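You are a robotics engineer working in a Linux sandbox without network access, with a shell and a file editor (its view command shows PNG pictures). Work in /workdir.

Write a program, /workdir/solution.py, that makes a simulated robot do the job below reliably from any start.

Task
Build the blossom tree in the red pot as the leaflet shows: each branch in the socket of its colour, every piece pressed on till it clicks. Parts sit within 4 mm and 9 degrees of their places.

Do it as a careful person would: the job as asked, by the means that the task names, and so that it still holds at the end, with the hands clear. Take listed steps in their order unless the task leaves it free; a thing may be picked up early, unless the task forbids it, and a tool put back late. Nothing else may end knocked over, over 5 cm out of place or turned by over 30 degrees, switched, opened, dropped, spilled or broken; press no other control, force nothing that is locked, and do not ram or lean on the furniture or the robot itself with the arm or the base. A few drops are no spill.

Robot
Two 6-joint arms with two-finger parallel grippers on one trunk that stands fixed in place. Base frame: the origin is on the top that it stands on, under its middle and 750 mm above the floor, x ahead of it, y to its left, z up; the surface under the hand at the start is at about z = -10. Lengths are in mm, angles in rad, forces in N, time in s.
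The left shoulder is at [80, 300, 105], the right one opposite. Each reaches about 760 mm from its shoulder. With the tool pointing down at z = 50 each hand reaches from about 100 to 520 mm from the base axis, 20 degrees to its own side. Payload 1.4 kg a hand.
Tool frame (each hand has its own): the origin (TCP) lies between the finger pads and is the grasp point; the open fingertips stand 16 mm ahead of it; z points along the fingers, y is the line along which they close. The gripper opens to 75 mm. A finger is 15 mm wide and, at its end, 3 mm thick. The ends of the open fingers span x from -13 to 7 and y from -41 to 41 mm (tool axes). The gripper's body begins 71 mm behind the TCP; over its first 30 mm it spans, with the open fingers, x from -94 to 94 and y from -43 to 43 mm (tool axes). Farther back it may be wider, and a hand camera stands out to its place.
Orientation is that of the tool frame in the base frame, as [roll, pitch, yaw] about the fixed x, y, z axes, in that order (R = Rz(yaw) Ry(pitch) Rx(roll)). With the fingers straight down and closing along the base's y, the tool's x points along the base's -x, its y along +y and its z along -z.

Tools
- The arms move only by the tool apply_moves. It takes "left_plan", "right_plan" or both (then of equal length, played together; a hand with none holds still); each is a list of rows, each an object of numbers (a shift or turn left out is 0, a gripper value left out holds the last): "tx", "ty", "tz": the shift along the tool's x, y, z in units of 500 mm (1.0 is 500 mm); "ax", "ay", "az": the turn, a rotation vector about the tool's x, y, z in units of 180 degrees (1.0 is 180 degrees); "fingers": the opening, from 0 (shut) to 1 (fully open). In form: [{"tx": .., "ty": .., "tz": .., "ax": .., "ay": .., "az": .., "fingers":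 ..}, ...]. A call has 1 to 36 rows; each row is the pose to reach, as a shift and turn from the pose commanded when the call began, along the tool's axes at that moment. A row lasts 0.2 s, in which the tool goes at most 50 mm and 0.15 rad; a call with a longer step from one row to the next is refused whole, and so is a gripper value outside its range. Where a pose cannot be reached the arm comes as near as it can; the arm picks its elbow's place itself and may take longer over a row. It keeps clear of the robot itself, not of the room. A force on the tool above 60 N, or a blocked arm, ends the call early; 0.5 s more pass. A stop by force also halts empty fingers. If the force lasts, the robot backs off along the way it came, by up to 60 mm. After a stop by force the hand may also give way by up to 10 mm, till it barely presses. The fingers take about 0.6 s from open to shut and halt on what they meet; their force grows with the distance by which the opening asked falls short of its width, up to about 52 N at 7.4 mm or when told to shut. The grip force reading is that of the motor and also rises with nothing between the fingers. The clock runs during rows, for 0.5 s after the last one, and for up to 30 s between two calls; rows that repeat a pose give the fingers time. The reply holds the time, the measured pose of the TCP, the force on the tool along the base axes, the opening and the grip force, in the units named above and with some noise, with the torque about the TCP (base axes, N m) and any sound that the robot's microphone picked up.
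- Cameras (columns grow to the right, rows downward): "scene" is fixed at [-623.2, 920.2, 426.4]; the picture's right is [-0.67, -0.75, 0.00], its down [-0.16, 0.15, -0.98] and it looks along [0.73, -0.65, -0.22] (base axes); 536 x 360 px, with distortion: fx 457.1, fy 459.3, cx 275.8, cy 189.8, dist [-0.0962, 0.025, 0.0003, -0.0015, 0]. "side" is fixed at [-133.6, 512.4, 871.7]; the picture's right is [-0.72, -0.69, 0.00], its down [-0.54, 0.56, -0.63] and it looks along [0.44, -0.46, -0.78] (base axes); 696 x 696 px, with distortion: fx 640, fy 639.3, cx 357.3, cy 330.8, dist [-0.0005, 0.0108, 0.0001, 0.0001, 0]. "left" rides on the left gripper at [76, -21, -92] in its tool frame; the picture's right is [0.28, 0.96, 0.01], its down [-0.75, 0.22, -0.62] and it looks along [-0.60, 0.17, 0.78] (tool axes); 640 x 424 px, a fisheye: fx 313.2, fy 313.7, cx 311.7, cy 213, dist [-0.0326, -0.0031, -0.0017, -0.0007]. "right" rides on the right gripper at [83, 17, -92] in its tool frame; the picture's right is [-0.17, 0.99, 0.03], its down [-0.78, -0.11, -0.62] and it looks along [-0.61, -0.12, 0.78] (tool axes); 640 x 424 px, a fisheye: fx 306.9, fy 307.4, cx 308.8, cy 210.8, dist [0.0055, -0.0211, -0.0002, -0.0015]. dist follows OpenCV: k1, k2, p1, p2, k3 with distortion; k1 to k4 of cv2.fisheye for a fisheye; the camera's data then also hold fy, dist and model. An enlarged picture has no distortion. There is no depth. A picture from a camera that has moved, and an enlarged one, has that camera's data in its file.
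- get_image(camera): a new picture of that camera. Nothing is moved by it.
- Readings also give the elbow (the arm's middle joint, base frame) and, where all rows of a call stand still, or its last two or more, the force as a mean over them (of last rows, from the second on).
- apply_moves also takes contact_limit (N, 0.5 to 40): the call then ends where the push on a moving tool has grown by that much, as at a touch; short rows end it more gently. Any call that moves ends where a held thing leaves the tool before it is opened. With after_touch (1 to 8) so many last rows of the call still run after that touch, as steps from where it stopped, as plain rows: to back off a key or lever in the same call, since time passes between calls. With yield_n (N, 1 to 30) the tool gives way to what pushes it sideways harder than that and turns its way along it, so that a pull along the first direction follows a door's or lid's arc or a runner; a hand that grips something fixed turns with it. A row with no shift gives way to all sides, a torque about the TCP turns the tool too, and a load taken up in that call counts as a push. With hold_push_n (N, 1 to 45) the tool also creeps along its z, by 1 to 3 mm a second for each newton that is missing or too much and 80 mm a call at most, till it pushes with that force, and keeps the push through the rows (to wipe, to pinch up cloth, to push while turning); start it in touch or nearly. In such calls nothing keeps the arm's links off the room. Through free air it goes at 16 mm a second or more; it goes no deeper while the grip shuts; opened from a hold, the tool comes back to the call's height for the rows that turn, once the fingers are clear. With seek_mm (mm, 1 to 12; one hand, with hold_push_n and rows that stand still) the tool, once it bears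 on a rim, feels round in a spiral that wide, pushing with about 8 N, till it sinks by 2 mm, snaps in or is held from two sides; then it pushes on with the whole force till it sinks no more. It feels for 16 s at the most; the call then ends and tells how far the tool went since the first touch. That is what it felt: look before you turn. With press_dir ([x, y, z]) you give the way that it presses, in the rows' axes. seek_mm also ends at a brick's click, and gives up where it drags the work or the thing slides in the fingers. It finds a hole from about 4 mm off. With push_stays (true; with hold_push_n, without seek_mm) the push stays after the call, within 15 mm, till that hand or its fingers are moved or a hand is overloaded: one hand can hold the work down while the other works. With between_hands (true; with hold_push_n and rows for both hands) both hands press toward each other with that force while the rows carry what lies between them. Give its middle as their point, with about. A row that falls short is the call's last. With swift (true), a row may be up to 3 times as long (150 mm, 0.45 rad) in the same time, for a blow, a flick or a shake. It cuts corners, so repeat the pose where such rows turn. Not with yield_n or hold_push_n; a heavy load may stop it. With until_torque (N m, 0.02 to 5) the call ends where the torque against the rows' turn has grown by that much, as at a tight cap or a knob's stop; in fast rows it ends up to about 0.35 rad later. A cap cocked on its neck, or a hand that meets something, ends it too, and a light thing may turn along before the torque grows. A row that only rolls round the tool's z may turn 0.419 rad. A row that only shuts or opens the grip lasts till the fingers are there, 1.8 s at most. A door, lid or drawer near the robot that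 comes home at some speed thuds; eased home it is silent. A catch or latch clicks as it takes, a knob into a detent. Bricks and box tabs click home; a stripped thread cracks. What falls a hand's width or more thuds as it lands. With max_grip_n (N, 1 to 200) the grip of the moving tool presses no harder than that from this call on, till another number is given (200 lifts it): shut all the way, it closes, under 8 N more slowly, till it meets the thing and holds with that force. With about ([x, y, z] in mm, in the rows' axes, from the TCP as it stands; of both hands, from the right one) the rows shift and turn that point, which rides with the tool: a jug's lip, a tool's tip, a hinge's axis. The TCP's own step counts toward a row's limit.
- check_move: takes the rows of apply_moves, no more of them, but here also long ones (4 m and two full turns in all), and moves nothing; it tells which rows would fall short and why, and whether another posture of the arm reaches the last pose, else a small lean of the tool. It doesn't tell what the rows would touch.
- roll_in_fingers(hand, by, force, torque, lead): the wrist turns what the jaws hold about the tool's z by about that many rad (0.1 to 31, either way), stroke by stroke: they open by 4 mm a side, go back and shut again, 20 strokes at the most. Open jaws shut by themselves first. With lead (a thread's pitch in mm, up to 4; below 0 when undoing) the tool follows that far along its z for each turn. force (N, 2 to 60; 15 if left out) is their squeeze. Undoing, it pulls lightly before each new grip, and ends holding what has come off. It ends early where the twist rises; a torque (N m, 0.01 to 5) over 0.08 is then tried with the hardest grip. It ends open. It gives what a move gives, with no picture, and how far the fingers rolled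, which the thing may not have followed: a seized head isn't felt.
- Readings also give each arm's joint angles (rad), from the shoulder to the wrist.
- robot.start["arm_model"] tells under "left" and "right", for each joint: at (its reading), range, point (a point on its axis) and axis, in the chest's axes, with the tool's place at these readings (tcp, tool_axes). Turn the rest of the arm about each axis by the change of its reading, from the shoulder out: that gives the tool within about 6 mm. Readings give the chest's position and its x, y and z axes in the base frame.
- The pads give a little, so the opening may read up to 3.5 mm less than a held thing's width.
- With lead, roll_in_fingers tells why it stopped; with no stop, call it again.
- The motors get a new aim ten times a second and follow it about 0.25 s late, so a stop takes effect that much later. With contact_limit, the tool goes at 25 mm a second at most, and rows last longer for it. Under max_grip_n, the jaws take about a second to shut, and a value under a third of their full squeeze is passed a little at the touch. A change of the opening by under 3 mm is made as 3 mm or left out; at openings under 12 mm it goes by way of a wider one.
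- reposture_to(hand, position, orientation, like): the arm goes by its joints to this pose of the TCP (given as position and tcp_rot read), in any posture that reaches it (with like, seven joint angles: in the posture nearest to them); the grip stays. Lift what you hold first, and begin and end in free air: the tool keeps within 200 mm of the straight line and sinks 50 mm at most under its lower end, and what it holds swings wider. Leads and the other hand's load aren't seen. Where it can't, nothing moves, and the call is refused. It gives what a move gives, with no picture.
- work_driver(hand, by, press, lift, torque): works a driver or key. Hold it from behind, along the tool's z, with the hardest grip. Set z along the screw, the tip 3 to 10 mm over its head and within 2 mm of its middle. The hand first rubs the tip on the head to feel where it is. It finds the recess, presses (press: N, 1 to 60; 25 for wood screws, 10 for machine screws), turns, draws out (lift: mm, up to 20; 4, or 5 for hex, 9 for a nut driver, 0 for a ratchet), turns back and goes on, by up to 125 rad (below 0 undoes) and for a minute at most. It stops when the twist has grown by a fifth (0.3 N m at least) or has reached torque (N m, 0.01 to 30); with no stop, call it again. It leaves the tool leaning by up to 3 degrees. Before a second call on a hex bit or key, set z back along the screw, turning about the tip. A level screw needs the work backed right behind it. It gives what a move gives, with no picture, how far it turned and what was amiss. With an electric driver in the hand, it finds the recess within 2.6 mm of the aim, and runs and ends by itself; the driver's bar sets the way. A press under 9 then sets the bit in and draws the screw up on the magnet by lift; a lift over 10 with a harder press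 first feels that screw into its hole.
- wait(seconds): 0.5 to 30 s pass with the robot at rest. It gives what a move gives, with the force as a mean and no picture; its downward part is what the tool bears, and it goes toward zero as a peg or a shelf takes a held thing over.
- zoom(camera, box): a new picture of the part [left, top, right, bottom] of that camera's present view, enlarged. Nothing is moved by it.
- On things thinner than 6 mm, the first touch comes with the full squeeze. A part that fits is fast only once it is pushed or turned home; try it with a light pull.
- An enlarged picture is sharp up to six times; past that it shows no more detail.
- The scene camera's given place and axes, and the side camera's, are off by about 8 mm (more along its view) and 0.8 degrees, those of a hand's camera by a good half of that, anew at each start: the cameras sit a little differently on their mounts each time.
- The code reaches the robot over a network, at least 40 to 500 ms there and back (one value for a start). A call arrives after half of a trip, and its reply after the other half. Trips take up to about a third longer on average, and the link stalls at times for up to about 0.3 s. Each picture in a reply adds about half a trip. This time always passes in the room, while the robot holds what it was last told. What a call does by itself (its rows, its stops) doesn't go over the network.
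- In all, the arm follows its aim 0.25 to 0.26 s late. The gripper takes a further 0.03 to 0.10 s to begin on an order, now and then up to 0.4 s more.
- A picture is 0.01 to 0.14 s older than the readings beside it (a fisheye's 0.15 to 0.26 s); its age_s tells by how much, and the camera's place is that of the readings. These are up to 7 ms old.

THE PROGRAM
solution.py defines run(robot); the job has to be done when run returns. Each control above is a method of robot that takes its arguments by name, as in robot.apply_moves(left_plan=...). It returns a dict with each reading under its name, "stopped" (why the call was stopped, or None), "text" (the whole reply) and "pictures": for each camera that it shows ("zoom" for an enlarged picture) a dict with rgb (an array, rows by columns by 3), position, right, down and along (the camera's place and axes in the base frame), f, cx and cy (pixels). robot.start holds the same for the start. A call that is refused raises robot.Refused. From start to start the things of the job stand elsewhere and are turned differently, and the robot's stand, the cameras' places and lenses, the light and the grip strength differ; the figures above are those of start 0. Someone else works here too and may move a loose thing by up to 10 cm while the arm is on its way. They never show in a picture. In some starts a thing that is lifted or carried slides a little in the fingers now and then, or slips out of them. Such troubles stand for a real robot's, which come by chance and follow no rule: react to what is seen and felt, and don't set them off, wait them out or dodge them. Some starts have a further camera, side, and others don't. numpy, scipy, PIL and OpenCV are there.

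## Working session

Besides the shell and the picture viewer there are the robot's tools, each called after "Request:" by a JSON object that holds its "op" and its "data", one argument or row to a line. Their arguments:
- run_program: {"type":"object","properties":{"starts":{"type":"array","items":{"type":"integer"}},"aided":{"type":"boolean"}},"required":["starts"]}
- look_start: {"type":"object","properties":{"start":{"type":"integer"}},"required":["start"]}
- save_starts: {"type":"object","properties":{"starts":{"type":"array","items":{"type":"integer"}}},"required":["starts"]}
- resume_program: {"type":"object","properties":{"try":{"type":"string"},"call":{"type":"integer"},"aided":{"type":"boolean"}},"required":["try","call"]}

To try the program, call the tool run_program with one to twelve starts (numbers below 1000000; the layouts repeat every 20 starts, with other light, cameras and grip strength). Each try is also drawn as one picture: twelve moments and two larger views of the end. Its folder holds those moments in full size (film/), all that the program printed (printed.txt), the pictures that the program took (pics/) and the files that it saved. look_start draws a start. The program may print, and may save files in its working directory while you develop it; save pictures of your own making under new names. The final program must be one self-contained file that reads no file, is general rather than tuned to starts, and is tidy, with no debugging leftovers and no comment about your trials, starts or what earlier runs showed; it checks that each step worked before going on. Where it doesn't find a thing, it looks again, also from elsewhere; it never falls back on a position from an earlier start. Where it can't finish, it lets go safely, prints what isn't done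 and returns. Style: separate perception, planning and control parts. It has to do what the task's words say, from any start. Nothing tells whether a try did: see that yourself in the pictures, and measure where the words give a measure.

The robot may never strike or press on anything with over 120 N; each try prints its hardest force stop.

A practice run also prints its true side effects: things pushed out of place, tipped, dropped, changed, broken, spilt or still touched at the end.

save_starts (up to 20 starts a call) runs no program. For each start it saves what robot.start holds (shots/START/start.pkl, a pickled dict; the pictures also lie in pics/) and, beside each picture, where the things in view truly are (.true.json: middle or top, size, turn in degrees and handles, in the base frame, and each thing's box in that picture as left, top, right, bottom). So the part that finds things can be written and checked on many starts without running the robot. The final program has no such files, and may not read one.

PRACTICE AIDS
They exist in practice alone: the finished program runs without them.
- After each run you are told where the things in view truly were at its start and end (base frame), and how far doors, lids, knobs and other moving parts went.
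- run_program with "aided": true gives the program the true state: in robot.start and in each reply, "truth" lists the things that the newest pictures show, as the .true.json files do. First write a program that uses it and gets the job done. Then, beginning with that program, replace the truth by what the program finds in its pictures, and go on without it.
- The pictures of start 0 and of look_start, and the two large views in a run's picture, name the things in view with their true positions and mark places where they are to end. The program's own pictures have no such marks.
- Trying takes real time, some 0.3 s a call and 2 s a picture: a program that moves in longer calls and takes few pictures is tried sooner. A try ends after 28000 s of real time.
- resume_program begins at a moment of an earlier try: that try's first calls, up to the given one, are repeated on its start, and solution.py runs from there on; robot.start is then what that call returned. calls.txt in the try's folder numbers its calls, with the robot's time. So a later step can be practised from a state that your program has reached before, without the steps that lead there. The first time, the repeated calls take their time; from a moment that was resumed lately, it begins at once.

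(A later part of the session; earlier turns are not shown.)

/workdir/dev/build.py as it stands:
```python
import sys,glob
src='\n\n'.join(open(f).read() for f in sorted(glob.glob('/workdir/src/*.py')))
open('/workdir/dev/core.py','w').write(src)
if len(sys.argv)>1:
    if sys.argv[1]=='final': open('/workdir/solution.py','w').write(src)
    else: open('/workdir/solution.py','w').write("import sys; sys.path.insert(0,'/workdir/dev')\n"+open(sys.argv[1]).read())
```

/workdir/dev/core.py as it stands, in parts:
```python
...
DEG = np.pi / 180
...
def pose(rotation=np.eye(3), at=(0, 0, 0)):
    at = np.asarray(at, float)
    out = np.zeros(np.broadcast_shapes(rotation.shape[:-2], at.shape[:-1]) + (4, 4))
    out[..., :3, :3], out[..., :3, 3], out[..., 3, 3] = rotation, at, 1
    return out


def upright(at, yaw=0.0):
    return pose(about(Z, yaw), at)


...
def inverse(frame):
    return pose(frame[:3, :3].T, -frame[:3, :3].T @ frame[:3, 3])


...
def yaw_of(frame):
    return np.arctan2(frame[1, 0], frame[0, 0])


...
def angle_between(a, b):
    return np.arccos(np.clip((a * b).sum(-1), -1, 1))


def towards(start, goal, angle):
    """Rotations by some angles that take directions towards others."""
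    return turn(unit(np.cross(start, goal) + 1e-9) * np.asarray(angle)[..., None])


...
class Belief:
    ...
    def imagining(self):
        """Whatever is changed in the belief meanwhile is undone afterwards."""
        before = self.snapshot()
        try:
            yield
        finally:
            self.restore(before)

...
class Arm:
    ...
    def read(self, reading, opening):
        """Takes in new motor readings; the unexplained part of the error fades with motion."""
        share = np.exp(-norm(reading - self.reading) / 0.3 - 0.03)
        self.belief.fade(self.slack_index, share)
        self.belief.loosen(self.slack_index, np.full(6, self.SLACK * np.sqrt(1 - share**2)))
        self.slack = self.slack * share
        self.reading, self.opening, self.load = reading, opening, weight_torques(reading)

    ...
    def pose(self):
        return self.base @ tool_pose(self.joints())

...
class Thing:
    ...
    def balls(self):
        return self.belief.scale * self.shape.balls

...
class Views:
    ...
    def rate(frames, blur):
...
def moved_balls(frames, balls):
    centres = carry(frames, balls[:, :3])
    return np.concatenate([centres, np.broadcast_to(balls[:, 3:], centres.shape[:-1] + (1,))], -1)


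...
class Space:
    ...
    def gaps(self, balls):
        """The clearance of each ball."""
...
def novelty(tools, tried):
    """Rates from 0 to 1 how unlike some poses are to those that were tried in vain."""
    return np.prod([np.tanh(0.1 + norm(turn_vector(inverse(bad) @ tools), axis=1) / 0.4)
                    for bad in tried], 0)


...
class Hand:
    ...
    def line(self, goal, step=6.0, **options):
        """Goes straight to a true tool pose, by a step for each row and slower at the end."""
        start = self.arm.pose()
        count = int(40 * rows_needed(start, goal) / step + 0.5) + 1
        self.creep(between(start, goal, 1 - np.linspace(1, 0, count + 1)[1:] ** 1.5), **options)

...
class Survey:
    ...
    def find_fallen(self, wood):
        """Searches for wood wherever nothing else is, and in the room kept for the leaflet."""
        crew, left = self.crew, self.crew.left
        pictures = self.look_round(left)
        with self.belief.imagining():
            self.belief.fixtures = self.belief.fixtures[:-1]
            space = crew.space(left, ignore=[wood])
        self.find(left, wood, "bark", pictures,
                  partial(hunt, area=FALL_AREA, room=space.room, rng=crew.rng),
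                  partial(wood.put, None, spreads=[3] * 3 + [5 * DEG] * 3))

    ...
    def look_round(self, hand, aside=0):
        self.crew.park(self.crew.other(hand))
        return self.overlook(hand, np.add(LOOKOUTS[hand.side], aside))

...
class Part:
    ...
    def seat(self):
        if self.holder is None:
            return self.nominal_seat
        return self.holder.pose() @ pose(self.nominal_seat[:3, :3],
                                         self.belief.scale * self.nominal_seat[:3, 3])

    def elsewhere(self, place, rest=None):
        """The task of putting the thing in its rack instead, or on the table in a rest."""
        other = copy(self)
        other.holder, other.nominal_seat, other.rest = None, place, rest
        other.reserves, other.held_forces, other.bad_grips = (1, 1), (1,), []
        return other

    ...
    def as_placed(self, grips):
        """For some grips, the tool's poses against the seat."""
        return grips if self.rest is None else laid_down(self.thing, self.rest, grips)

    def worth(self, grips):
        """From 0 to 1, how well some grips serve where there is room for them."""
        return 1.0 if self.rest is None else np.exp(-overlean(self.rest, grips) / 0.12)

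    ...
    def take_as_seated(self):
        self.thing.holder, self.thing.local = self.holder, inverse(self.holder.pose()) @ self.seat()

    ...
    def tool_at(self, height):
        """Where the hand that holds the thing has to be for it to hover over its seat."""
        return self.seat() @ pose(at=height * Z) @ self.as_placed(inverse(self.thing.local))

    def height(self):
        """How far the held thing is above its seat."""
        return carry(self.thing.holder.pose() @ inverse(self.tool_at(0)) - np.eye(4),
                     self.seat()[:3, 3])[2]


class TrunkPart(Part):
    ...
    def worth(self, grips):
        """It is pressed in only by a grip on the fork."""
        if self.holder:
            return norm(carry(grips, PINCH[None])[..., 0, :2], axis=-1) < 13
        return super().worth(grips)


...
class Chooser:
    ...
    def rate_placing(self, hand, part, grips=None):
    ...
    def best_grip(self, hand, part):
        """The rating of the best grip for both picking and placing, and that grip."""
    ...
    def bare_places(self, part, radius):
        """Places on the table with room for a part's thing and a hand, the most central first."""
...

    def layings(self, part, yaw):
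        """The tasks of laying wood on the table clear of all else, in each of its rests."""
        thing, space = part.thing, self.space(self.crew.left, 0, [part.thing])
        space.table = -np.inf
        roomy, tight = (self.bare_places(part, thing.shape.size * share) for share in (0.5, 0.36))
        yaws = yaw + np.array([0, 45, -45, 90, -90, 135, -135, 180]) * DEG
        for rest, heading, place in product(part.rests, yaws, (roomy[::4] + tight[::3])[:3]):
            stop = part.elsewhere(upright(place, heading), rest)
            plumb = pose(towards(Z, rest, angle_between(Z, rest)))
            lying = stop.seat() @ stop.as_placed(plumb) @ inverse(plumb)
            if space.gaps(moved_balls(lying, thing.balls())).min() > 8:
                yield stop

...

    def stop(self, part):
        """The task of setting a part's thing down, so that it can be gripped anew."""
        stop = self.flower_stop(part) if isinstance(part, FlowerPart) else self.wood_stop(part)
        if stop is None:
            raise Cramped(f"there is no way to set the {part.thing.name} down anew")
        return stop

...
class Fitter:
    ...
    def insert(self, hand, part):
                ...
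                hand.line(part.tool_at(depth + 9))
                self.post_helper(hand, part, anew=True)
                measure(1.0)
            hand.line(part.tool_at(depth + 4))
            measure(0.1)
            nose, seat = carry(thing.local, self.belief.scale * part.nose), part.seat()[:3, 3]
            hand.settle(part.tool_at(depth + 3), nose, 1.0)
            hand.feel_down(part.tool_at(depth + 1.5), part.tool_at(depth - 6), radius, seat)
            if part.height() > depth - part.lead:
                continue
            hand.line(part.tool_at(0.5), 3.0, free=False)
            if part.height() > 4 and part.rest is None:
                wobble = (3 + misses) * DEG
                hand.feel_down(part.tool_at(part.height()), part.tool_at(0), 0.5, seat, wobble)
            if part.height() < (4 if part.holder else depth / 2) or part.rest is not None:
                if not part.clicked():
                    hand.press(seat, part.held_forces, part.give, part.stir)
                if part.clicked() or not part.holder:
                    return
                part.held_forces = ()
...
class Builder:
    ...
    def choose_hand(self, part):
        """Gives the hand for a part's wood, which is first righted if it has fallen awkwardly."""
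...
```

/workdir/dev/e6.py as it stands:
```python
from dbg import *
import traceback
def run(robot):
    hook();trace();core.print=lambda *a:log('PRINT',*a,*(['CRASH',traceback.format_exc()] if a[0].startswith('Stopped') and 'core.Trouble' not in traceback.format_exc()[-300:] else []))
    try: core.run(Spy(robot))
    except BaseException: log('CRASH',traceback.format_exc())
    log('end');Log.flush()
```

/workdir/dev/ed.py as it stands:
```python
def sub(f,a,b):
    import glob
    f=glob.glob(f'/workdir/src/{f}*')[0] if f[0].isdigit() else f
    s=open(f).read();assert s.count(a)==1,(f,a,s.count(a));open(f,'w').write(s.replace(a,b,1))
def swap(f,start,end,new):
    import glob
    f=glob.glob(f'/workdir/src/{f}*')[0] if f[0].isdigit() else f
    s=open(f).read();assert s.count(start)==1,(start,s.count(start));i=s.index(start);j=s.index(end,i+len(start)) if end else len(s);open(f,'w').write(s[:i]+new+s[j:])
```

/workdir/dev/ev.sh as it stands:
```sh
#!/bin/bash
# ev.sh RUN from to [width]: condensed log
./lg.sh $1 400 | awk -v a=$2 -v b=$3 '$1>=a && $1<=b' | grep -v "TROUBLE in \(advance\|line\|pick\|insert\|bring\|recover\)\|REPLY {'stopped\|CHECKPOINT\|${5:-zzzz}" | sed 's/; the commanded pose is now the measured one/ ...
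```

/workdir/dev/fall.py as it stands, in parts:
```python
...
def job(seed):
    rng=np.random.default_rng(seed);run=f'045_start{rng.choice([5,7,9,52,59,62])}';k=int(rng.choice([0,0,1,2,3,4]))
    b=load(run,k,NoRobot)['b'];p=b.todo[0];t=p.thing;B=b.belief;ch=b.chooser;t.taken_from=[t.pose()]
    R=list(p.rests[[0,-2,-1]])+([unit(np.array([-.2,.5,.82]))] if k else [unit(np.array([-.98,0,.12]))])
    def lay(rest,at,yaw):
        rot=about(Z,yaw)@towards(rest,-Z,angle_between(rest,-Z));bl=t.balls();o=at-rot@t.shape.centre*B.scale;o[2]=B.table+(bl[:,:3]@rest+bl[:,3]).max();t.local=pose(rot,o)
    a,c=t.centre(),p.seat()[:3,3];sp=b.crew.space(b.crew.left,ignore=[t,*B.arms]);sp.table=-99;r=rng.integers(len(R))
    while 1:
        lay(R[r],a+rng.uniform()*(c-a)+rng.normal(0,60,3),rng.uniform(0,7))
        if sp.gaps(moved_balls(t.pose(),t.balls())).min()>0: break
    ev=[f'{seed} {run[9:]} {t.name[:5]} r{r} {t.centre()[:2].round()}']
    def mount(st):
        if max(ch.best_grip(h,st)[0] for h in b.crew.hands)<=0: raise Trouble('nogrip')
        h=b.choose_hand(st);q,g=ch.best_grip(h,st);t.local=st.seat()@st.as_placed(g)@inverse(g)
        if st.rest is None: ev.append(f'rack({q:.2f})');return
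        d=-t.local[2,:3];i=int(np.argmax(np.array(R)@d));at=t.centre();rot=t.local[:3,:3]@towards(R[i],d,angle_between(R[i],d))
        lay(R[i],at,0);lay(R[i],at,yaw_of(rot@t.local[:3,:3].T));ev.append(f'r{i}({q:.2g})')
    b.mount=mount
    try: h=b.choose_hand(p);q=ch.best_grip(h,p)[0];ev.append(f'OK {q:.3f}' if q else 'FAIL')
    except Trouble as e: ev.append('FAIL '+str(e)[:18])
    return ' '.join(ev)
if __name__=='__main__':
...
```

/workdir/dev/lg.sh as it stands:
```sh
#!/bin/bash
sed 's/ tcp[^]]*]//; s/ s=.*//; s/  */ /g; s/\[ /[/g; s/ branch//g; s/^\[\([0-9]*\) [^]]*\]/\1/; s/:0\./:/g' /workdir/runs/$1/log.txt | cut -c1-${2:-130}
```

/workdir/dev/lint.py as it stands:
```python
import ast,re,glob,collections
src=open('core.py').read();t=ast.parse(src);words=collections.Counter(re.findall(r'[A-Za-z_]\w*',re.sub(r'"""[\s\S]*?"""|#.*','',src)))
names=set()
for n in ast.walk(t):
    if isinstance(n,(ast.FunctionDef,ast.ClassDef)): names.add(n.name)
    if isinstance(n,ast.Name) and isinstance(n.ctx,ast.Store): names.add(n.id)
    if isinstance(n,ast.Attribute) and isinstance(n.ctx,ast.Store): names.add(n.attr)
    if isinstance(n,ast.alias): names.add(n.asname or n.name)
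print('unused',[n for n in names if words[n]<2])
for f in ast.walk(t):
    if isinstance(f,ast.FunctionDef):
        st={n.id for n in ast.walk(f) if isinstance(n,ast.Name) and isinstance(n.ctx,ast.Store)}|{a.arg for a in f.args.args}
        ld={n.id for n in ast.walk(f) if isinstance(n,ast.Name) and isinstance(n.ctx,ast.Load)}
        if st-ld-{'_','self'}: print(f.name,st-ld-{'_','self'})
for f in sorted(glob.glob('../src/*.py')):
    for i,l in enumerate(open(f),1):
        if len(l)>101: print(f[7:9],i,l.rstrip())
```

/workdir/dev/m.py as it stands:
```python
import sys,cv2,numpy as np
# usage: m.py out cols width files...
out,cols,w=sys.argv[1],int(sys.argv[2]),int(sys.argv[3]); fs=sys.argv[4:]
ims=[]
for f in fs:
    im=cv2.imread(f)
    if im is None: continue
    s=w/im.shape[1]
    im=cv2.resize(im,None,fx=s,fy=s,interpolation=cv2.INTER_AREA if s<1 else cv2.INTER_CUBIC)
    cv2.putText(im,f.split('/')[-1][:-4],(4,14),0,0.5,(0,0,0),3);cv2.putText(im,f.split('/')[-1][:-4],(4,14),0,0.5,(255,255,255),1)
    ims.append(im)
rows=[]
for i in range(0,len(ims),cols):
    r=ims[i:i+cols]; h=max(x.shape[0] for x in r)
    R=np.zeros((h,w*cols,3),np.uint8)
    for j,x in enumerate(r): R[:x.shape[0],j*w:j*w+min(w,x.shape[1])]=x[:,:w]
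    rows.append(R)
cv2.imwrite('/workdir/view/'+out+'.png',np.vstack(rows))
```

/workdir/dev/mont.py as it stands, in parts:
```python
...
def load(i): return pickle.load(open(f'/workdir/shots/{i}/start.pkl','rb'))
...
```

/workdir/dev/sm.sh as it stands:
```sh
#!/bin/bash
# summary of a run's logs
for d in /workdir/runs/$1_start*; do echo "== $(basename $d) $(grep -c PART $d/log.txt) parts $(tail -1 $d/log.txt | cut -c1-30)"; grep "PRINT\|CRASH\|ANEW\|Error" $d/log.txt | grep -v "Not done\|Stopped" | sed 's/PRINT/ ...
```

```bash
cd /workdir/dev; ./ev.sh 064_start11 388 484 120 'see [0-9]\|locate\|path\|push\|press\|turn_seat' | tail -42; ./ev.sh 064_start11 484 900 120 | grep "PRINT\|RELAY\|REPLY" | cut -c1-90 | head -30
```

```text
445 feel_down l F[1 -2 0] op15.6 g60 
446 line e[0.6 -1. 3.5] l F[2 -1 2] op15.6 g60 
448 insert DONE False local[84.7 -6.4 24.1 -99. 0.2 85.6]
449 grip l F[0 0 0] op30.8 g0 
450 line e[0. -1.2 0.8] l F[0 -1 0] op30.8 g0 
451 see True [153. -58. 19. 61. 26. 30.] lean 64
451 release DONE False local[152.7 -58.3 18.9 61.1 25.6 30. ]
451 RELAY [200. -100. 1.59 0. 0. 15.97] [0.42 -0.8 -0.43]
453 see True [152. -58. 19. 61. 26. 30.] lean 64
454 line e[-0.2 -0.6 -1.7] l F[-2 3 -2] op30.8 g0 
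455 see True [152. -58. 19. 61. 26. 30.] lean 64
456 line e[0.1 0.6 -0. ] l F[1 0 3] op30.8 g0 
457 grip l F[1 0 2] op16.0 g60 
458 line e[-0.6 0.5 0.5] l F[1 -2 -1] op16.0 g60 
459 see True [156. -54. 47. 61. 25. 25.] lean 64
459 pick DONE False local[84.5 -6.6 23.3 -98.2 -0.2 85.6]
460 bring DONE False local[84.5 -6.6 23.3 -98.2 -0.2 85.6]
461 watch 
462 line e[2.8 -15.8 27.3] l F[2 0 11] op10.3 g60 
463 watch 
464 line e[2.3 -16.3 27.2] l F[2 0 11] op10.3 g60 
465 line e[2.2 -16.7 26.6] l F[2 1 11] op10.3 g60 
466 line e[2.6 -16.7 26.6] l F[3 0 11] op10.3 g60 
467 line e[2.5 -16.7 26.4] l F[2 0 11] op10.3 g60 
468 feel_down l F[2 -1 14] op10.3 g60 
469 line e[3.5 -17.2 23.9] l F[1 1 10] op10.3 g60 
470 watch 
471 line e[3.5 -17.2 24.8] l F[1 0 11] op10.3 g60 
472 line e[3.6 -17.2 24.8] l F[1 1 10] op10.3 g60 
473 line e[3.4 -17.3 25.1] l F[4 -2 12] op10.3 g60 
474 line e[3. -17.2 25.1] l F[1 0 11] op10.3 g60 
475 feel_down l F[3 -1 13] op10.3 g59 
476 line e[3. -17.8 23.1] l F[2 0 10] op10.3 g60 
477 watch 
478 line e[2.9 -17.7 24. ] l F[2 -2 11] op10.3 g60 
479 line e[2.7 -17.5 23.8] l F[2 0 12] op10.3 g60 
480 line e[2.7 -17.7 23.8] l F[2 -2 13] op10.3 g60 
481 line e[2.2 -17.6 23.6] l F[0 0 11] op10.3 g60 
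482 feel_down l F[2 -2 14] op10.3 g60 
482 PRINT trunk: the trunk does not go on
483 line e[0.2 13.8 -22. ] l F[-3 7 -1] op10.3 g60 
484 bring DONE False local[84.5 -6.6 23.3 -98.2 -0.2 85.6]
506 PRINT trunk: the trunk does not go on
530 PRINT trunk: the trunk does not go on
554 PRINT trunk: the trunk does not go on
578 PRINT trunk: the trunk does not go on
602 PRINT trunk: the trunk does not go on
626 PRINT trunk: the trunk does not go on
626 PRINT trunk: the trunk could not be fitted
631 PRINT trunk: the trunk cannot be placed as it is held
651 RELAY [200. -100. 1.6 0. 0. 15.97] [0.42 -0.8 -0.43]
679 PRINT trunk: the trunk does not go on
698 PRINT trunk: the trunk does not go on
716 PRINT trunk: the trunk does not go on
736 PRINT trunk: the trunk does not go on
779 RELAY [200. -100. 1.61 0. 0. 15.97] [0.42 -0.8 -0.43]
820 RELAY [200. -100. 1.58 0. 0. 15.97] [0.42 -0.8 -0.43]
845 RELAY [200. -100. 1.65 0. 0. 15.97] [0.42 -0.8 -0.43]
868 PRINT trunk: there is too little room to grip the trunk
868 PRINT Stopped: the trunk could not be fitted.
868 PRINT Not done: trunk, blue, red, green, white, sprig red (right), bl on the red (left
```

```bash
cd /workdir/dev; rm -f ../view/a.png; ls ../runs/064_start11/film | head -30 | tr '\n' ' '; python3 m.py a 3 480 ../runs/064_start11/ov_0459.jpg ../runs/064_start11/ov_0461.jpg ../runs/064_start11/ov_0463.jpg; grep -n "^\[46[0-3] " ../runs/064_start11/log.txt | cut -c1-200
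```

```text
00_0s.png 01_54s.png 02_111s.png 03_184s.png 04_325s.png 05_511s.png 06_700s.png 07_966s.png 08_1192s.png 09_1469s.png 10_1721s.png 11_2058s.png 727:[460 1108s 1430] bring DONE  clicked=False local[ 84.5  -6.6  23.3 -98.2  -0.2  85.6]
728:[461 1108s 1432] see 461 left  | miss s=1.0318
729:[461 1108s 1432] see 461 left  | miss s=1.0318
730:[461 1108s 1432] see 461 left  | miss s=1.0318
731:[461 1108s 1432] watch 
732:[462 1111s 1435] line e[  2.8 -15.8  27.3] l F[ 2  0 11] op10.3 g60 
733:[463 1111s 1436] see 463 left  | miss s=1.0318
734:[463 1111s 1437] see 463 left  | miss s=1.0318
735:[463 1111s 1437] see 463 left  | miss s=1.0318
736:[463 1111s 1437] watch 
```

View /workdir/view/a.png

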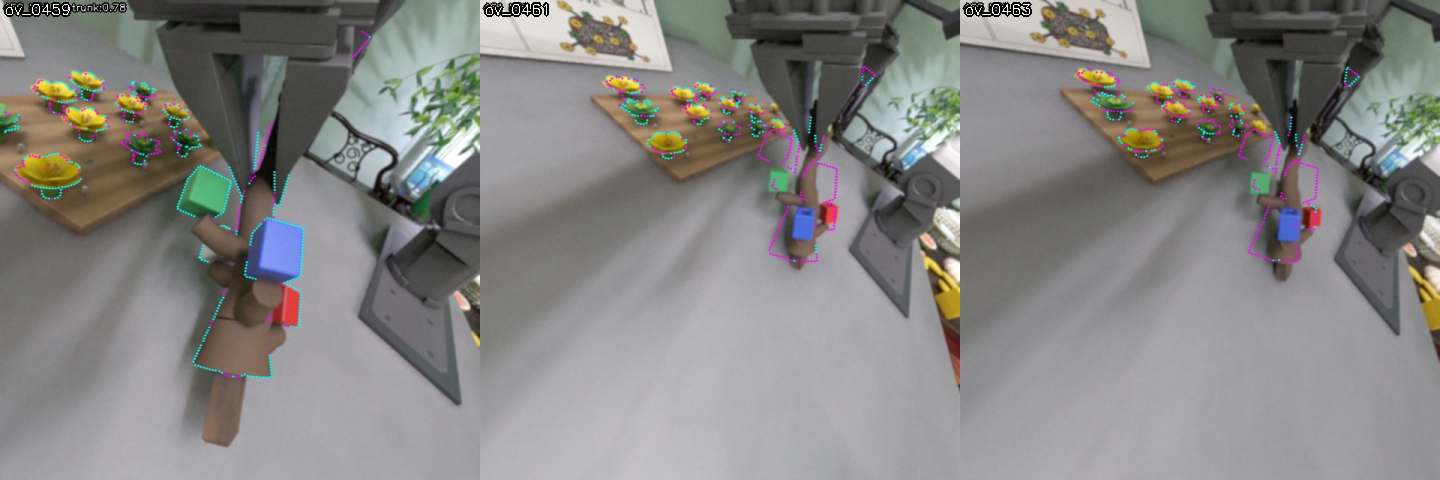

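```bash
cd /workdir/dev; cp core.py /tmp/core_old.py; python3 - <<'E'
from ed import *
swap('70','    def layings(self, part, yaw):','    def stop(self, part):','''    def layings(self, part):
        """The tasks of laying wood on the table clear of all else, each with its pose there."""
        thing, space = part.thing, self.space(self.crew.left, 0, [part.thing])
        space.table = -np.inf
        roomy, tight = (self.bare_places(part, thing.shape.size * share) for share in (0.5, 0.36))
        places, racked = (roomy[::4] + tight[::3])[:3], (thing.taken_from + [thing.pose()])[0]
        yaws = yaw_of(racked) + np.array([0, 45, -45, 90, -90, 135, -135, 180]) * DEG
        for rest, yaw, place in product(part.rests, yaws, places):
            stop = part.elsewhere(upright(place, yaw), rest)
            plumb = pose(towards(Z, rest, angle_between(Z, rest)))
            lying = stop.seat() @ stop.as_placed(plumb) @ inverse(plumb)
            if space.gaps(moved_balls(lying, thing.balls())).min() > 8:
                yield stop, lying

    def usable(self, part, rate):
        """For each hand that has any, the grips on a part's thing that rate over 0, and how."""
        grips = part.grips()
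        rated = [(hand, rate(hand, part, grips)) for hand in self.crew.hands]
        return [(hand, grips[own > 0], own[own > 0]) for hand, own in rated if own.any()]

    def wood_stop(self, part):
        """The task of putting wood back in its rack, or else of laying it down more handily."""
        thing, carrier = part.thing, self.crew.carrier(part.thing)
        racking = [part.elsewhere(rack) for rack in thing.taken_from[:1]]
        holds = ([(carrier, inverse(thing.local)[None], 1)] if carrier
                 else self.usable(part, self.rate_picking))
        onward = cache(lambda: [hold for goal in (part, *racking)
                                for hold in self.usable(goal, placing)])

        def placing(hand, task, grips):
            return self.rate_placing(hand, task, grips) * task.worth(grips)

        def joint_rating(options, rate, task):
            return max([0] + [max(own * rate(hand, task, grips)) for hand, grips, own in options])

        def handiness(stop, lying):
            """Failing a way on to seat or rack, a new pose in a handy rest is worth a little."""
            rank = np.argmax(part.rests @ stop.rest)
            little = 0.03 * 0.2**rank * novelty(lying[None], thing.taken_from + [thing.pose()])[0]
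            with self.belief.imagining():
                thing.holder, thing.local = None, lying
                return np.clip(10 * joint_rating(onward(), self.rate_picking, part), little, 1)

        best = max([(0, None)] + [(joint_rating(holds, placing, stop), stop) for stop in racking],
                   key=first)
        for stop, lying in self.layings(part):
            if best[0] > 0.05:
                break
            arriving = min(joint_rating(holds, placing, stop), 0.25)
            if arriving > best[0]:
                best = max(best, (arriving * handiness(stop, lying), stop), key=first)
        return best[1]

''')
sub('70','''            if part.height() > depth - part.lead:
                continue
            hand.line(part.tool_at(0.5), 3.0, free=False)
''','''            if part.height() < depth - part.lead:
                hand.line(part.tool_at(0.5), 3.0, free=False)
            elif part.rest is None:
                continue
''')
s=open('fall.py').read()
s=s.replace('''run=f'045_start{rng.choice([5,7,9,52,59,62])}';k''','''run=f'064_start{rng.choice([8,10,13,19,2,3,6,9,11,17])}';k''')
s=s.replace("b=load(run,k,NoRobot)['b'];p=b.todo[0];","b=load(run,0,NoRobot)['b'];[q.take_as_seated() for q in b.todo[:k]];p=b.todo[k];t0=time.time();")
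s=s.replace("h=b.choose_hand(st);q,g=ch.best_grip(h,st);","h=b.choose_hand(st);q,g=ch.best_grip(h,st);t.taken_from=t.taken_from+[t.pose()];")
s=s.replace("return ' '.join(ev)","return ' '.join(ev)+f' {time.time()-t0:.0f}s'")
open('fall.py','w').write(s)
E
export OMP_NUM_THREADS=1; timeout 280 python3 fall.py 0 48 > /tmp/old.txt; python3 build.py; timeout 290 python3 fall.py 0 48 > /tmp/new.txt; wc -l /tmp/old.txt /tmp/new.txt; grep -c FAIL /tmp/old.txt /tmp/new.txt; paste -d'|' /tmp/old.txt <(sed 's/.*\]//' /tmp/new.txt) | grep "FAIL\|r[0-9](.*r[0-9](.*|\||.*r[0-9](.*r[0-9](" | cut -c1-200
```

```text
  22 /tmp/old.txt
  22 /tmp/new.txt
  44 total
/tmp/old.txt:2
/tmp/new.txt:2
1 2 red b r3 [147. 434.] r1(0.01) r0(0.1) OK 0.146 76s| r1(0.00034) r0(0.22) OK 0.087 78s
4 9 white r3 [224. 397.] r1(0.015) r1(0.37) OK 0.143 80s| r1(0.015) r0(0.21) OK 0.094 82s
12 6 trunk r3 [194. 166.] r1(0.00052) r0(0.35) rack(0.37) OK 0.368 10s| r1(0.00052) rack(0.79) OK 0.368 7s
15 17 green r2 [175. 271.] r2(0.32) r2(0.6) OK 0.074 59s| r2(0.23) OK 0.075 34s
16 3 red b r3 [205. 366.] r1(0.0012) r0(0.2) rack(0.22) OK 0.142 76s| r1(0.00076) OK 0.072 44s
17 9 white r0 [186. 195.] FAIL there is no way to 5s| FAIL there is no way to 4s
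18 11 blue  r0 [208. 309.] FAIL there is no way to 4s| FAIL there is no way to 3s
```

```bash
cd /workdir/dev; python3 - <<'E'
from ed import *
sub('60','''        pictures = self.look_round(left)
        with self.belief.imagining():
''','''        pictures, wood.taken_from = self.look_round(left), wood.taken_from or [wood.pose()]
        with self.belief.imagining():
''')
E
echo '{"11":[0,0.9],"12":[0,0.85],"16":[0,0.6],"0":[0,0.95],"5":[1,0.6],"14":[0,0.2]}' > inject.json; python3 build.py e8.py; python3 lint.py
```

```text
unused []
```

Request:
{"op": "run_program", "data": {
  "starts": [11,12,16,0,5,14],
  "aided": true
}}

```text
start 11: the program ran to its end; ended at 895 s after 356 calls; force stops 0; side effects: none; picture: runs/065_start11/film.png
truly, at the start (base frame, mm): tree trunk middle [364.0, 218.0, 81.0], turned -76.0 degrees; red banded branch middle [167.0, 456.0, 37.0], turned -47.0 degrees; blue banded branch middle [292.0, 351.0, 37.0], turned 80.0 degrees; white banded branch middle [258.0, 486.0, 37.0], turned -123.0 degrees; green banded branch middle [198.0, 335.0, 37.0], turned 153.0 degrees; yellow blossom middle [312.0, -63.0, 17.0], turned -80.0 degrees; yellow blossom middle [403.0, -170.0, 17.0], turned -82.0 degrees; yellow blossom middle [372.0, -111.0, 17.0], turned -70.0 degrees; yellow blossom middle [408.0, -291.0, 17.0], turned -79.0 degrees; green leaf sprig middle [333.0, -188.0, 17.0], turned -76.0 degrees; yellow blossom middle [337.0, -237.0, 17.0], turned -82.0 degrees; yellow blossom middle [348.0, -307.0, 17.0], turned -95.0 degrees; green leaf sprig middle [330.0, -136.0, 17.0], turned -89.0 degrees; yellow blossom middle [451.0, -149.0, 17.0], turned -68.0 degrees; yellow blossom middle [427.0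, -51.0, 17.0], turned -56.0 degrees; green leaf sprig middle [443.0, -210.0, 17.0], turned -74.0 degrees
truly, at the end (base frame, mm): tree trunk middle [364.0, 219.0, 81.0], turned -76.0 degrees; red banded branch middle [167.0, 456.0, 37.0], turned -47.0 degrees; blue banded branch middle [292.0, 351.0, 37.0], turned 80.0 degrees; white banded branch middle [258.0, 486.0, 37.0], turned -123.0 degrees; green banded branch middle [198.0, 335.0, 37.0], turned 153.0 degrees; yellow blossom middle [312.0, -63.0, 17.0], turned -80.0 degrees; yellow blossom middle [403.0, -170.0, 17.0], turned -82.0 degrees; yellow blossom middle [372.0, -111.0, 17.0], turned -70.0 degrees; yellow blossom middle [408.0, -291.0, 17.0], turned -79.0 degrees; green leaf sprig middle [333.0, -188.0, 17.0], turned -76.0 degrees; yellow blossom middle [337.0, -237.0, 17.0], turned -82.0 degrees; yellow blossom middle [348.0, -307.0, 17.0], turned -95.0 degrees; green leaf sprig middle [330.0, -136.0, 17.0], turned -89.0 degrees; yellow blossom middle [451.0, -149.0, 17.0], turned -68.0 degrees; yellow blossom middle [427.0, -51.0, 17.0], turned -56.0 degrees; green leaf sprig middle [443.0, -210.0, 17.0], turned -74.0 degrees

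start 12: the program ran to its end; ended at 650 s after 215 calls; force stops 0; side effects: none; picture: runs/065_start12/film.png
truly, at the start (base frame, mm): tree trunk middle [385.0, 192.0, 74.0], turned -81.0 degrees; red banded branch middle [211.0, 447.0, 31.0], turned -53.0 degrees; blue banded branch middle [324.0, 332.0, 31.0], turned 74.0 degrees; white banded branch middle [302.0, 469.0, 31.0], turned -129.0 degrees; green banded branch middle [231.0, 324.0, 30.0], turned 147.0 degrees; yellow blossom middle [433.0, -140.0, 11.0], turned -94.0 degrees; yellow blossom middle [389.0, -192.0, 11.0], turned -84.0 degrees; yellow blossom middle [321.0, -203.0, 11.0], turned -76.0 degrees; yellow blossom middle [419.0, -75.0, 11.0], turned -93.0 degrees; green leaf sprig middle [382.0, -236.0, 11.0], turned -86.0 degrees; yellow blossom middle [310.0, -155.0, 11.0], turned -81.0 degrees; yellow blossom middle [325.0, -317.0, 11.0], turned -84.0 degrees; green leaf sprig middle [319.0, -266.0, 11.0], turned -68.0 degrees; yellow blossom middle [375.0, -143.0, 11.0], turned -82.0 degrees; yellow blossom middle [433.0, -260.0, 11.0], turned -88.0 degrees; green leaf sprig middle [401.0, -301.0, 11.0], turned -76.0 degrees
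truly, at the end (base frame, mm): tree trunk middle [259.0, 145.0, 96.0], turned -82.0 degrees; red banded branch middle [211.0, 447.0, 31.0], turned -53.0 degrees; blue banded branch middle [324.0, 332.0, 31.0], turned 74.0 degrees; white banded branch middle [302.0, 469.0, 31.0], turned -129.0 degrees; green banded branch middle [231.0, 324.0, 30.0], turned 147.0 degrees; yellow blossom middle [433.0, -140.0, 11.0], turned -94.0 degrees; yellow blossom middle [389.0, -192.0, 11.0], turned -84.0 degrees; yellow blossom middle [321.0, -203.0, 11.0], turned -76.0 degrees; yellow blossom middle [419.0, -75.0, 11.0], turned -93.0 degrees; green leaf sprig middle [382.0, -236.0, 11.0], turned -86.0 degrees; yellow blossom middle [310.0, -155.0, 11.0], turned -81.0 degrees; yellow blossom middle [325.0, -317.0, 11.0], turned -84.0 degrees; green leaf sprig middle [319.0, -266.0, 11.0], turned -68.0 degrees; yellow blossom middle [375.0, -143.0, 11.0], turned -82.0 degrees; yellow blossom middle [433.0, -260.0, 11.0], turned -88.0 degrees; green leaf sprig middle [401.0, -301.0, 11.0], turned -76.0 degrees

start 16: the program ran to its end; ended at 597 s after 242 calls; force stops 0; side effects: none; picture: runs/065_start16/film.png
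truly, at the start (base frame, mm): tree trunk middle [383.0, 197.0, 80.0], turned -80.0 degrees; red banded branch middle [208.0, 452.0, 38.0], turned -52.0 degrees; blue banded branch middle [319.0, 337.0, 38.0], turned 75.0 degrees; white banded branch middle [295.0, 475.0, 38.0], turned -128.0 degrees; green banded branch middle [230.0, 329.0, 38.0], turned 148.0 degrees; yellow blossom middle [326.0, -189.0, 20.0], turned -69.0 degrees; yellow blossom middle [340.0, -264.0, 20.0], turned -85.0 degrees; yellow blossom middle [429.0, -142.0, 20.0], turned -67.0 degrees; yellow blossom middle [408.0, -293.0, 20.0], turned -98.0 degrees; green leaf sprig middle [432.0, -194.0, 20.0], turned -84.0 degrees; yellow blossom middle [306.0, -100.0, 20.0], turned -80.0 degrees; yellow blossom middle [379.0, -186.0, 20.0], turned -73.0 degrees; green leaf sprig middle [332.0, -310.0, 20.0], turned -85.0 degrees; yellow blossom middle [399.0, -79.0, 20.0], turned -69.0 degrees; yellow blossom middle [448.0, -242.0, 20.0], turned -89.0 degrees; green leaf sprig middle [364.0, -129.0, 20.0], turned -76.0 degrees
truly, at the end (base frame, mm): tree trunk middle [268.0, 162.0, 100.0], turned -84.0 degrees; red banded branch middle [208.0, 452.0, 38.0], turned -52.0 degrees; blue banded branch middle [318.0, 335.0, 36.0], turned 75.0 degrees; white banded branch middle [295.0, 475.0, 38.0], turned -128.0 degrees; green banded branch middle [230.0, 329.0, 38.0], turned 148.0 degrees; yellow blossom middle [326.0, -189.0, 20.0], turned -69.0 degrees; yellow blossom middle [340.0, -264.0, 20.0], turned -85.0 degrees; yellow blossom middle [429.0, -142.0, 20.0], turned -67.0 degrees; yellow blossom middle [408.0, -293.0, 20.0], turned -98.0 degrees; green leaf sprig middle [432.0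, -194.0, 20.0], turned -84.0 degrees; yellow blossom middle [306.0, -100.0, 20.0], turned -80.0 degrees; yellow blossom middle [379.0, -186.0, 20.0], turned -73.0 degrees; green leaf sprig middle [332.0, -310.0, 20.0], turned -85.0 degrees; yellow blossom middle [399.0, -79.0, 20.0], turned -69.0 degrees; yellow blossom middle [448.0, -242.0, 20.0], turned -89.0 degrees; green leaf sprig middle [364.0, -129.0, 20.0], turned -76.0 degrees

start 0: the program ran to its end; ended at 490 s after 174 calls; force stops 0; side effects: none; picture: runs/065_start0/film.png
truly, at the start (base frame, mm): tree trunk middle [414.0, 143.0, 73.0], turned -88.0 degrees; red banded branch middle [276.0, 419.0, 30.0], turned -60.0 degrees; blue banded branch middle [373.0, 289.0, 30.0], turned 67.0 degrees; white banded branch middle [369.0, 429.0, 30.0], turned -136.0 degrees; green banded branch middle [280.0, 294.0, 30.0], turned 140.0 degrees; yellow blossom middle [305.0, -120.0, 11.0], turned -82.0 degrees; yellow blossom middle [405.0, -253.0, 11.0], turned -94.0 degrees; yellow blossom middle [298.0, -240.0, 11.0], turned -99.0 degrees; yellow blossom middle [371.0, -357.0, 11.0], turned -71.0 degrees; green leaf sprig middle [280.0, -304.0, 11.0], turned -97.0 degrees; yellow blossom middle [414.0, -118.0, 11.0], turned -102.0 degrees; yellow blossom middle [305.0, -185.0, 11.0], turned -88.0 degrees; green leaf sprig middle [330.0, -307.0, 11.0], turned -79.0 degrees; yellow blossom middle [342.0, -247.0, 11.0], turned -94.0 degrees; yellow blossom middle [426.0, -294.0, 11.0], turned -78.0 degrees; green leaf sprig middle [352.0, -183.0, 11.0], turned -91.0 degrees
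truly, at the end (base frame, mm): tree trunk middle [240.0, 95.0, 94.0], turned -54.0 degrees; red banded branch middle [276.0, 419.0, 30.0], turned -60.0 degrees; blue banded branch middle [373.0, 289.0, 30.0], turned 67.0 degrees; white banded branch middle [369.0, 429.0, 30.0], turned -136.0 degrees; green banded branch middle [280.0, 294.0, 30.0], turned 140.0 degrees; yellow blossom middle [305.0, -120.0, 11.0], turned -82.0 degrees; yellow blossom middle [405.0, -253.0, 11.0], turned -94.0 degrees; yellow blossom middle [298.0, -240.0, 11.0], turned -99.0 degrees; yellow blossom middle [371.0, -357.0, 11.0], turned -71.0 degrees; green leaf sprig middle [280.0, -304.0, 11.0], turned -97.0 degrees; yellow blossom middle [414.0, -118.0, 11.0], turned -102.0 degrees; yellow blossom middle [305.0, -185.0, 11.0], turned -88.0 degrees; green leaf sprig middle [330.0, -307.0, 11.0], turned -79.0 degrees; yellow blossom middle [342.0, -247.0, 11.0], turned -94.0 degrees; yellow blossom middle [426.0, -294.0, 11.0], turned -78.0 degrees; green leaf sprig middle [352.0, -183.0, 11.0], turned -91.0 degrees

start 5: the program ran to its end; ended at 415 s after 147 calls; force stops 0; side effects: none; picture: runs/065_start5/film.png
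truly, at the start (base frame, mm): tree trunk middle [344.0, 76.0, 78.0], turned -92.0 degrees; red banded branch middle [220.0, 358.0, 34.0], turned -64.0 degrees; blue banded branch middle [312.0, 224.0, 34.0], turned 63.0 degrees; white banded branch middle [316.0, 363.0, 34.0], turned -140.0 degrees; green banded branch middle [217.0, 234.0, 34.0], turned 136.0 degrees; yellow blossom middle [215.0, -177.0, 14.0], turned -107.0 degrees; yellow blossom middle [186.0, -374.0, 14.0], turned -85.0 degrees; yellow blossom middle [211.0, -311.0, 14.0], turned -88.0 degrees; yellow blossom middle [276.0, -419.0, 14.0], turned -76.0 degrees; green leaf sprig middle [295.0, -345.0, 14.0], turned -101.0 degrees; yellow blossom middle [270.0, -191.0, 14.0], turned -85.0 degrees; yellow blossom middle [243.0, -385.0, 14.0], turned -90.0 degrees; green leaf sprig middle [268.0, -300.0, 14.0], turned -98.0 degrees; yellow blossom middle [333.0, -194.0, 14.0], turned -90.0 degrees; yellow blossom middle [208.0, -417.0, 14.0], turned -81.0 degrees; green leaf sprig middle [208.0, -255.0, 14.0], turned -96.0 degrees
truly, at the end (base frame, mm): tree trunk middle [209.0, 72.0, 100.0], turned -104.0 degrees; red banded branch middle [218.0, 358.0, 33.0], turned -64.0 degrees; blue banded branch middle [231.0, 304.0, 31.0], turned -77.0 degrees; white banded branch middle [316.0, 363.0, 34.0], turned -140.0 degrees; green banded branch middle [217.0, 234.0, 34.0], turned 136.0 degrees; yellow blossom middle [215.0, -177.0, 14.0], turned -107.0 degrees; yellow blossom middle [186.0, -374.0, 14.0], turned -85.0 degrees; yellow blossom middle [211.0, -311.0, 14.0], turned -88.0 degrees; yellow blossom middle [276.0, -419.0, 14.0], turned -76.0 degrees; green leaf sprig middle [295.0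, -345.0, 14.0], turned -101.0 degrees; yellow blossom middle [270.0, -191.0, 14.0], turned -85.0 degrees; yellow blossom middle [243.0, -385.0, 14.0], turned -90.0 degrees; green leaf sprig middle [268.0, -300.0, 14.0], turned -98.0 degrees; yellow blossom middle [333.0, -194.0, 14.0], turned -90.0 degrees; yellow blossom middle [208.0, -417.0, 14.0], turned -81.0 degrees; green leaf sprig middle [208.0, -255.0, 14.0], turned -96.0 degrees

start 14: the program ran to its end; ended at 593 s after 232 calls; force stops 0; side effects: none; picture: runs/065_start14/film.png
truly, at the start (base frame, mm): tree trunk middle [397.0, 119.0, 78.0], turned -93.0 degrees; red banded branch middle [282.0, 406.0, 35.0], turned -65.0 degrees; blue banded branch middle [368.0, 269.0, 35.0], turned 62.0 degrees; white banded branch middle [376.0, 408.0, 35.0], turned -141.0 degrees; green banded branch middle [275.0, 281.0, 35.0], turned 135.0 degrees; yellow blossom middle [311.0, -262.0, 16.0], turned -77.0 degrees; yellow blossom middle [228.0, -323.0, 16.0], turned -79.0 degrees; yellow blossom middle [305.0, -215.0, 16.0], turned -95.0 degrees; yellow blossom middle [295.0, -387.0, 16.0], turned -103.0 degrees; green leaf sprig middle [256.0, -214.0, 16.0], turned -90.0 degrees; yellow blossom middle [366.0, -268.0, 16.0], turned -96.0 degrees; yellow blossom middle [245.0, -380.0, 16.0], turned -101.0 degrees; green leaf sprig middle [364.0, -196.0, 16.0], turned -90.0 degrees; yellow blossom middle [355.0, -149.0, 16.0], turned -79.0 degrees; yellow blossom middle [251.0, -273.0, 16.0], turned -98.0 degrees; green leaf sprig middle [339.0, -339.0, 16.0], turned -88.0 degrees
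truly, at the end (base frame, mm): tree trunk middle [361.0, -14.0, 21.0], turned 13.0 degrees; red banded branch middle [282.0, 406.0, 35.0], turned -65.0 degrees; blue banded branch middle [363.0, 269.0, 35.0], turned 56.0 degrees; white banded branch middle [376.0, 408.0, 35.0], turned -141.0 degrees; green banded branch middle [275.0, 281.0, 35.0], turned 135.0 degrees; yellow blossom middle [311.0, -262.0, 16.0], turned -77.0 degrees; yellow blossom middle [228.0, -323.0, 16.0], turned -79.0 degrees; yellow blossom middle [305.0, -215.0, 16.0], turned -95.0 degrees; yellow blossom middle [295.0, -387.0, 16.0], turned -103.0 degrees; green leaf sprig middle [256.0, -214.0, 16.0], turned -90.0 degrees; yellow blossom middle [366.0, -268.0, 16.0], turned -96.0 degrees; yellow blossom middle [245.0, -380.0, 16.0], turned -101.0 degrees; green leaf sprig middle [364.0, -196.0, 16.0], turned -90.0 degrees; yellow blossom middle [355.0, -149.0, 16.0], turned -79.0 degrees; yellow blossom middle [251.0, -273.0, 16.0], turned -98.0 degrees; green leaf sprig middle [339.0, -339.0, 16.0], turned -88.0 degrees
```

```bash
cd /workdir/dev; ./sm.sh 065 110 7; grep -c RELAY ../runs/065_*/log.txt
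```

```text
== 065_start0 1 parts [174 490s 650] end
92  trunk: the held thing left the tool (injected)
112  trunk: the trunk is not where it was
142  trunk: the trunk or its seat is not where it should be
== 065_start11 1 parts [356 895s 993] end
97  trunk: the held thing left the tool (injected)
173 ANEW aim [ 1.1   0.38  0.52  0.51  0.4  -0.37] at [ 1.09  0.19  0.36 -0.1   0.54 -0.38]
174  trunk: stopped in row 5 (right hand): the arm was blocked; the commanded pose is now the measured one
198 ANEW aim [ 1.1   0.37  0.47  0.37  0.44 -0.37] at [ 1.1   0.21  0.35 -0.11  0.54 -0.37]
199  trunk: stopped in row 15 (right hand): the arm was blocked; the commanded pose is now the measured one
231 ANEW aim [ 1.1   0.41  0.49  0.49  0.42 -0.37] at [ 1.1   0.22  0.34 -0.11  0.56 -0.38]
232  trunk: stopped in row 5 (right hand): the arm was blocked; the commanded pose is now the measured one
== 065_start12 1 parts [215 650s 680] end
92  trunk: the held thing left the tool (injected)
112  trunk: the trunk is not where it was
132  trunk: the trunk is not where it was
153  trunk: the trunk is not where it was
173  trunk: the trunk is not where it was
194  trunk: the trunk is not where it was
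214  trunk: the trunk is not where it was
== 065_start14 1 parts [232 592s 678] end
92  trunk: the held thing left the tool (injected)
144  trunk: the trunk or its seat is not where it should be
160  trunk: the trunk does not go on
178  trunk: the trunk does not go on
190  trunk: the trunk does not go on
203  trunk: the trunk does not go on
215  trunk: the trunk does not go on
== 065_start16 1 parts [242 597s 765] end
97  trunk: the held thing left the tool (injected)
115  trunk: there is no way to set the trunk down anew
176  trunk: the right hand has no free way
178  trunk: the right hand has no free way
179  trunk: the right hand has no free way
180  trunk: the right hand has no free way
181  trunk: the right hand has no free way
== 065_start5 2 parts [147 415s 1120] end
125  blue: the held thing left the tool (injected)
144  blue: the right hand has no free way
147  blue: the right hand has no free way
147  blue: the right hand has no free way
147  blue: the right hand has no free way
147  blue: the right hand has no free way
147  blue: the right hand has no free way
../runs/065_start0/log.txt:0
../runs/065_start11/log.txt:1
../runs/065_start12/log.txt:0
../runs/065_start14/log.txt:1
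../runs/065_start16/log.txt:2
../runs/065_start5/log.txt:6
```

```bash
cd /workdir/dev; X='see [0-9]\|locate\|push\|press\|turn_seat'; echo == 11; ./ev.sh 065_start11 97 176 125 "$X" | grep -v "line\|feel" | tail -22;  ./ev.sh 065_start11 170 174 145 | tail -9; echo == 12; ./ev.sh 065_start12 91 133 125 'see [0-9]' | tail -22; echo == 0; ./ev.sh 065_start0 91 180 125 "$X" | grep -v "line\|feel" | tail -30
```

```text
== 11
135 insert DONE False local[70.4 -58.6 -37.8 -25.7 -59.2 -21.5]
136 grip r F[0 1 0] op30.8 g0 
138 see True [134. -156. 9. -10. 69. 4.] lean 69
138 release DONE False local[134.2 -156.4 9. -10.4 69. 3.8]
138 path right 30 None 0.5s
138 path right 20 3 0.2s
140 see True [134. -156. 10. -10. 69. 4.] lean 69
142 see True [134. -156. 10. -10. 69. 4.] lean 69
144 grip r F[1 1 0] op15.6 g60 
146 see True [136. -157. 34. -15. 66. -0.] lean 67
146 pick DONE False local[77.9 2.8 49. 117.7 -10.2 -93.3]
148 bring DONE off[0.8 -3.7 27.8 -0.4 0.4 -0.1] False local[77.9 2.8 49. 117.7 -10.2 -93.3]
150 watch off[0.7 -3.9 28.3 -0.5 0.6 -0.5]
153 watch off[-0.6 -1.3 22.7 -0.5 0.4 -0.3]
159 path left 30 None 0.5s
159 path left 20 4 0.3s
162 watch off[-1.9 -1.1 26.4 -0.1 0.2 -0.2]
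165 watch off[0.6 1.9 28.6 0.6 -0.4 -0.1]
173 ANEW aim [1.1 0.38 0.52 0.51 0.4 -0.37] at [1.09 0.19 0.36 -0.1 0.54 -0.38]
174 PRINT trunk: stopped in row 5 (right hand): the arm was blocked
175 REPLY {'stops so far': 1}
176 REPLY {'stops so far': 1}
170 push [1. 1. 12.] 15.6 off[-4.6 -0.8 -3.1 -0.4 0.7 0.3] tip [-3.9 -1.8 -4.7] [-0.9 0.7 0.3] oth 1.3
171 push [1. -2. 19.] 15.6 off[-9.3 -2.4 -7.7 -1. 1.7 0.7] tip [-6.8 -3.5 -9.4] [-1.6 1.5 0.7] oth 0.9
172 push [0. -0. 24.] 15.6 off[-12.2 -4.4 -14.1 -1.6 2.5 0.9] tip [-8.2 -4.9 -15.9] [-2.5 2.2 0.9] oth 1.2
173 ANEW aim [1.1 0.38 0.52 0.51 0.4 -0.37] at [1.09 0.19 0.36 -0.1 0.54 -0.38]
174 PRINT trunk: stopped in row 5 (right hand): the arm was blocked
== 12
94 locate 94 left loc trunk:00
94 locate 94 left loc trunk:00
94 see False [367. 195. 18. 0. -0. 11.] lean 0
97 locate 97 right loc trunk:00
97 locate 97 right loc trunk:00
97 see False [367. 195. 18. 0. -0. 11.] lean 0
110 find_fallen [241.02 142.17 42.02 -0.06 -0.12 11.69]
112 locate 112 left loc trunk:63
112 locate 112 left loc trunk:88
112 see False [241. 142. 42. -0. -0. 12.] lean 0
112 PRINT trunk: the trunk is not where it was
114 locate 114 left loc trunk:90
114 locate 114 left loc trunk:89
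114 see False [241. 142. 42. -0. -0. 12.] lean 0
117 locate 117 right loc trunk:90
117 locate 117 right loc trunk:89
117 see False [241. 142. 42. -0. -0. 12.] lean 0
130 find_fallen [243.87 147.39 40.22 0.02 -0.06 9.89]
132 locate 132 left loc trunk:85
132 locate 132 left loc trunk:87
132 see False [244. 147. 40. 0. -0. 10.] lean 0
132 PRINT trunk: the trunk is not where it was
== 0
94 see False [400. 150. 16. -0. -0. 3.] lean 0
97 see False [400. 150. 16. -0. -0. 3.] lean 0
110 find_fallen [272.54 136.74 30.54 -0. 0.1 12.87]
112 see False [273. 137. 31. -0. 0. 13.] lean 0
112 PRINT trunk: the trunk is not where it was
114 see False [273. 137. 31. -0. 0. 13.] lean 0
117 see False [273. 137. 31. -0. 0. 13.] lean 0
130 find_fallen [226.76 99.37 28.96 -0.07 -0.06 39.45]
132 see True [227. 99. 29. -0. -0. 40.] lean 0
134 see True [226. 100. 29. -0. -0. 40.] lean 0
136 grip l F[1 -1 1] op15.6 g52 
138 see True [225. 101. 54. 0. -0. 41.] lean 1
138 pick DONE False local[26.9 -0.3 98.6 -164.1 -0.2 89.4]
139 path right 30 None 0.5s
139 path right 20 2 0.0s
140 bring DONE off[-1.2 2.2 27.2 0.6 0.2 0.1] False local[26.9 -0.3 98.6 -164.1 -0.2 89.4]
142 TROUBLE in watch the trunk or its seat is not where it should be
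142 PRINT trunk: the trunk or its seat is not where it should be
144 see True [268. 140. 78. 0. 2. 11.] lean 2
156 bring DONE off[2.6 2. 29.8 -0.1 -0.1 0.7] False local[26.6 -2.2 98.3 -164.4 -1.3 89.3]
158 watch off[0.3 0. 29.8 -0.1 1.3 1.2]
161 watch off[-1.2 0.4 23.6 0.2 0.5 -0.2]
166 REPLY {'heard': 'snap'}
167 insert DONE off[0.6 -0.9 0.8 -0.2 -0.3 -0.2] True local[26.1 -5.3 98.2 -164.8 -3. 88.5]
167 ease 1.00
167 turn_tree [226.64 99.18 27.69 -0.24 0.23 38.05]
168 grip l F[0 -2 0] op31.2 g0 off[0. 0. 0. -0. 0. 0.]
171 watch off[0.1 -0. 0.3 0.2 -0.2 -0.2]
171 release DONE off[0.1 -0. 0.3 0.2 -0.2 -0.2] True local[0.1 -0. 0.3 0.2 -0.2 -0.2]
174 end
```

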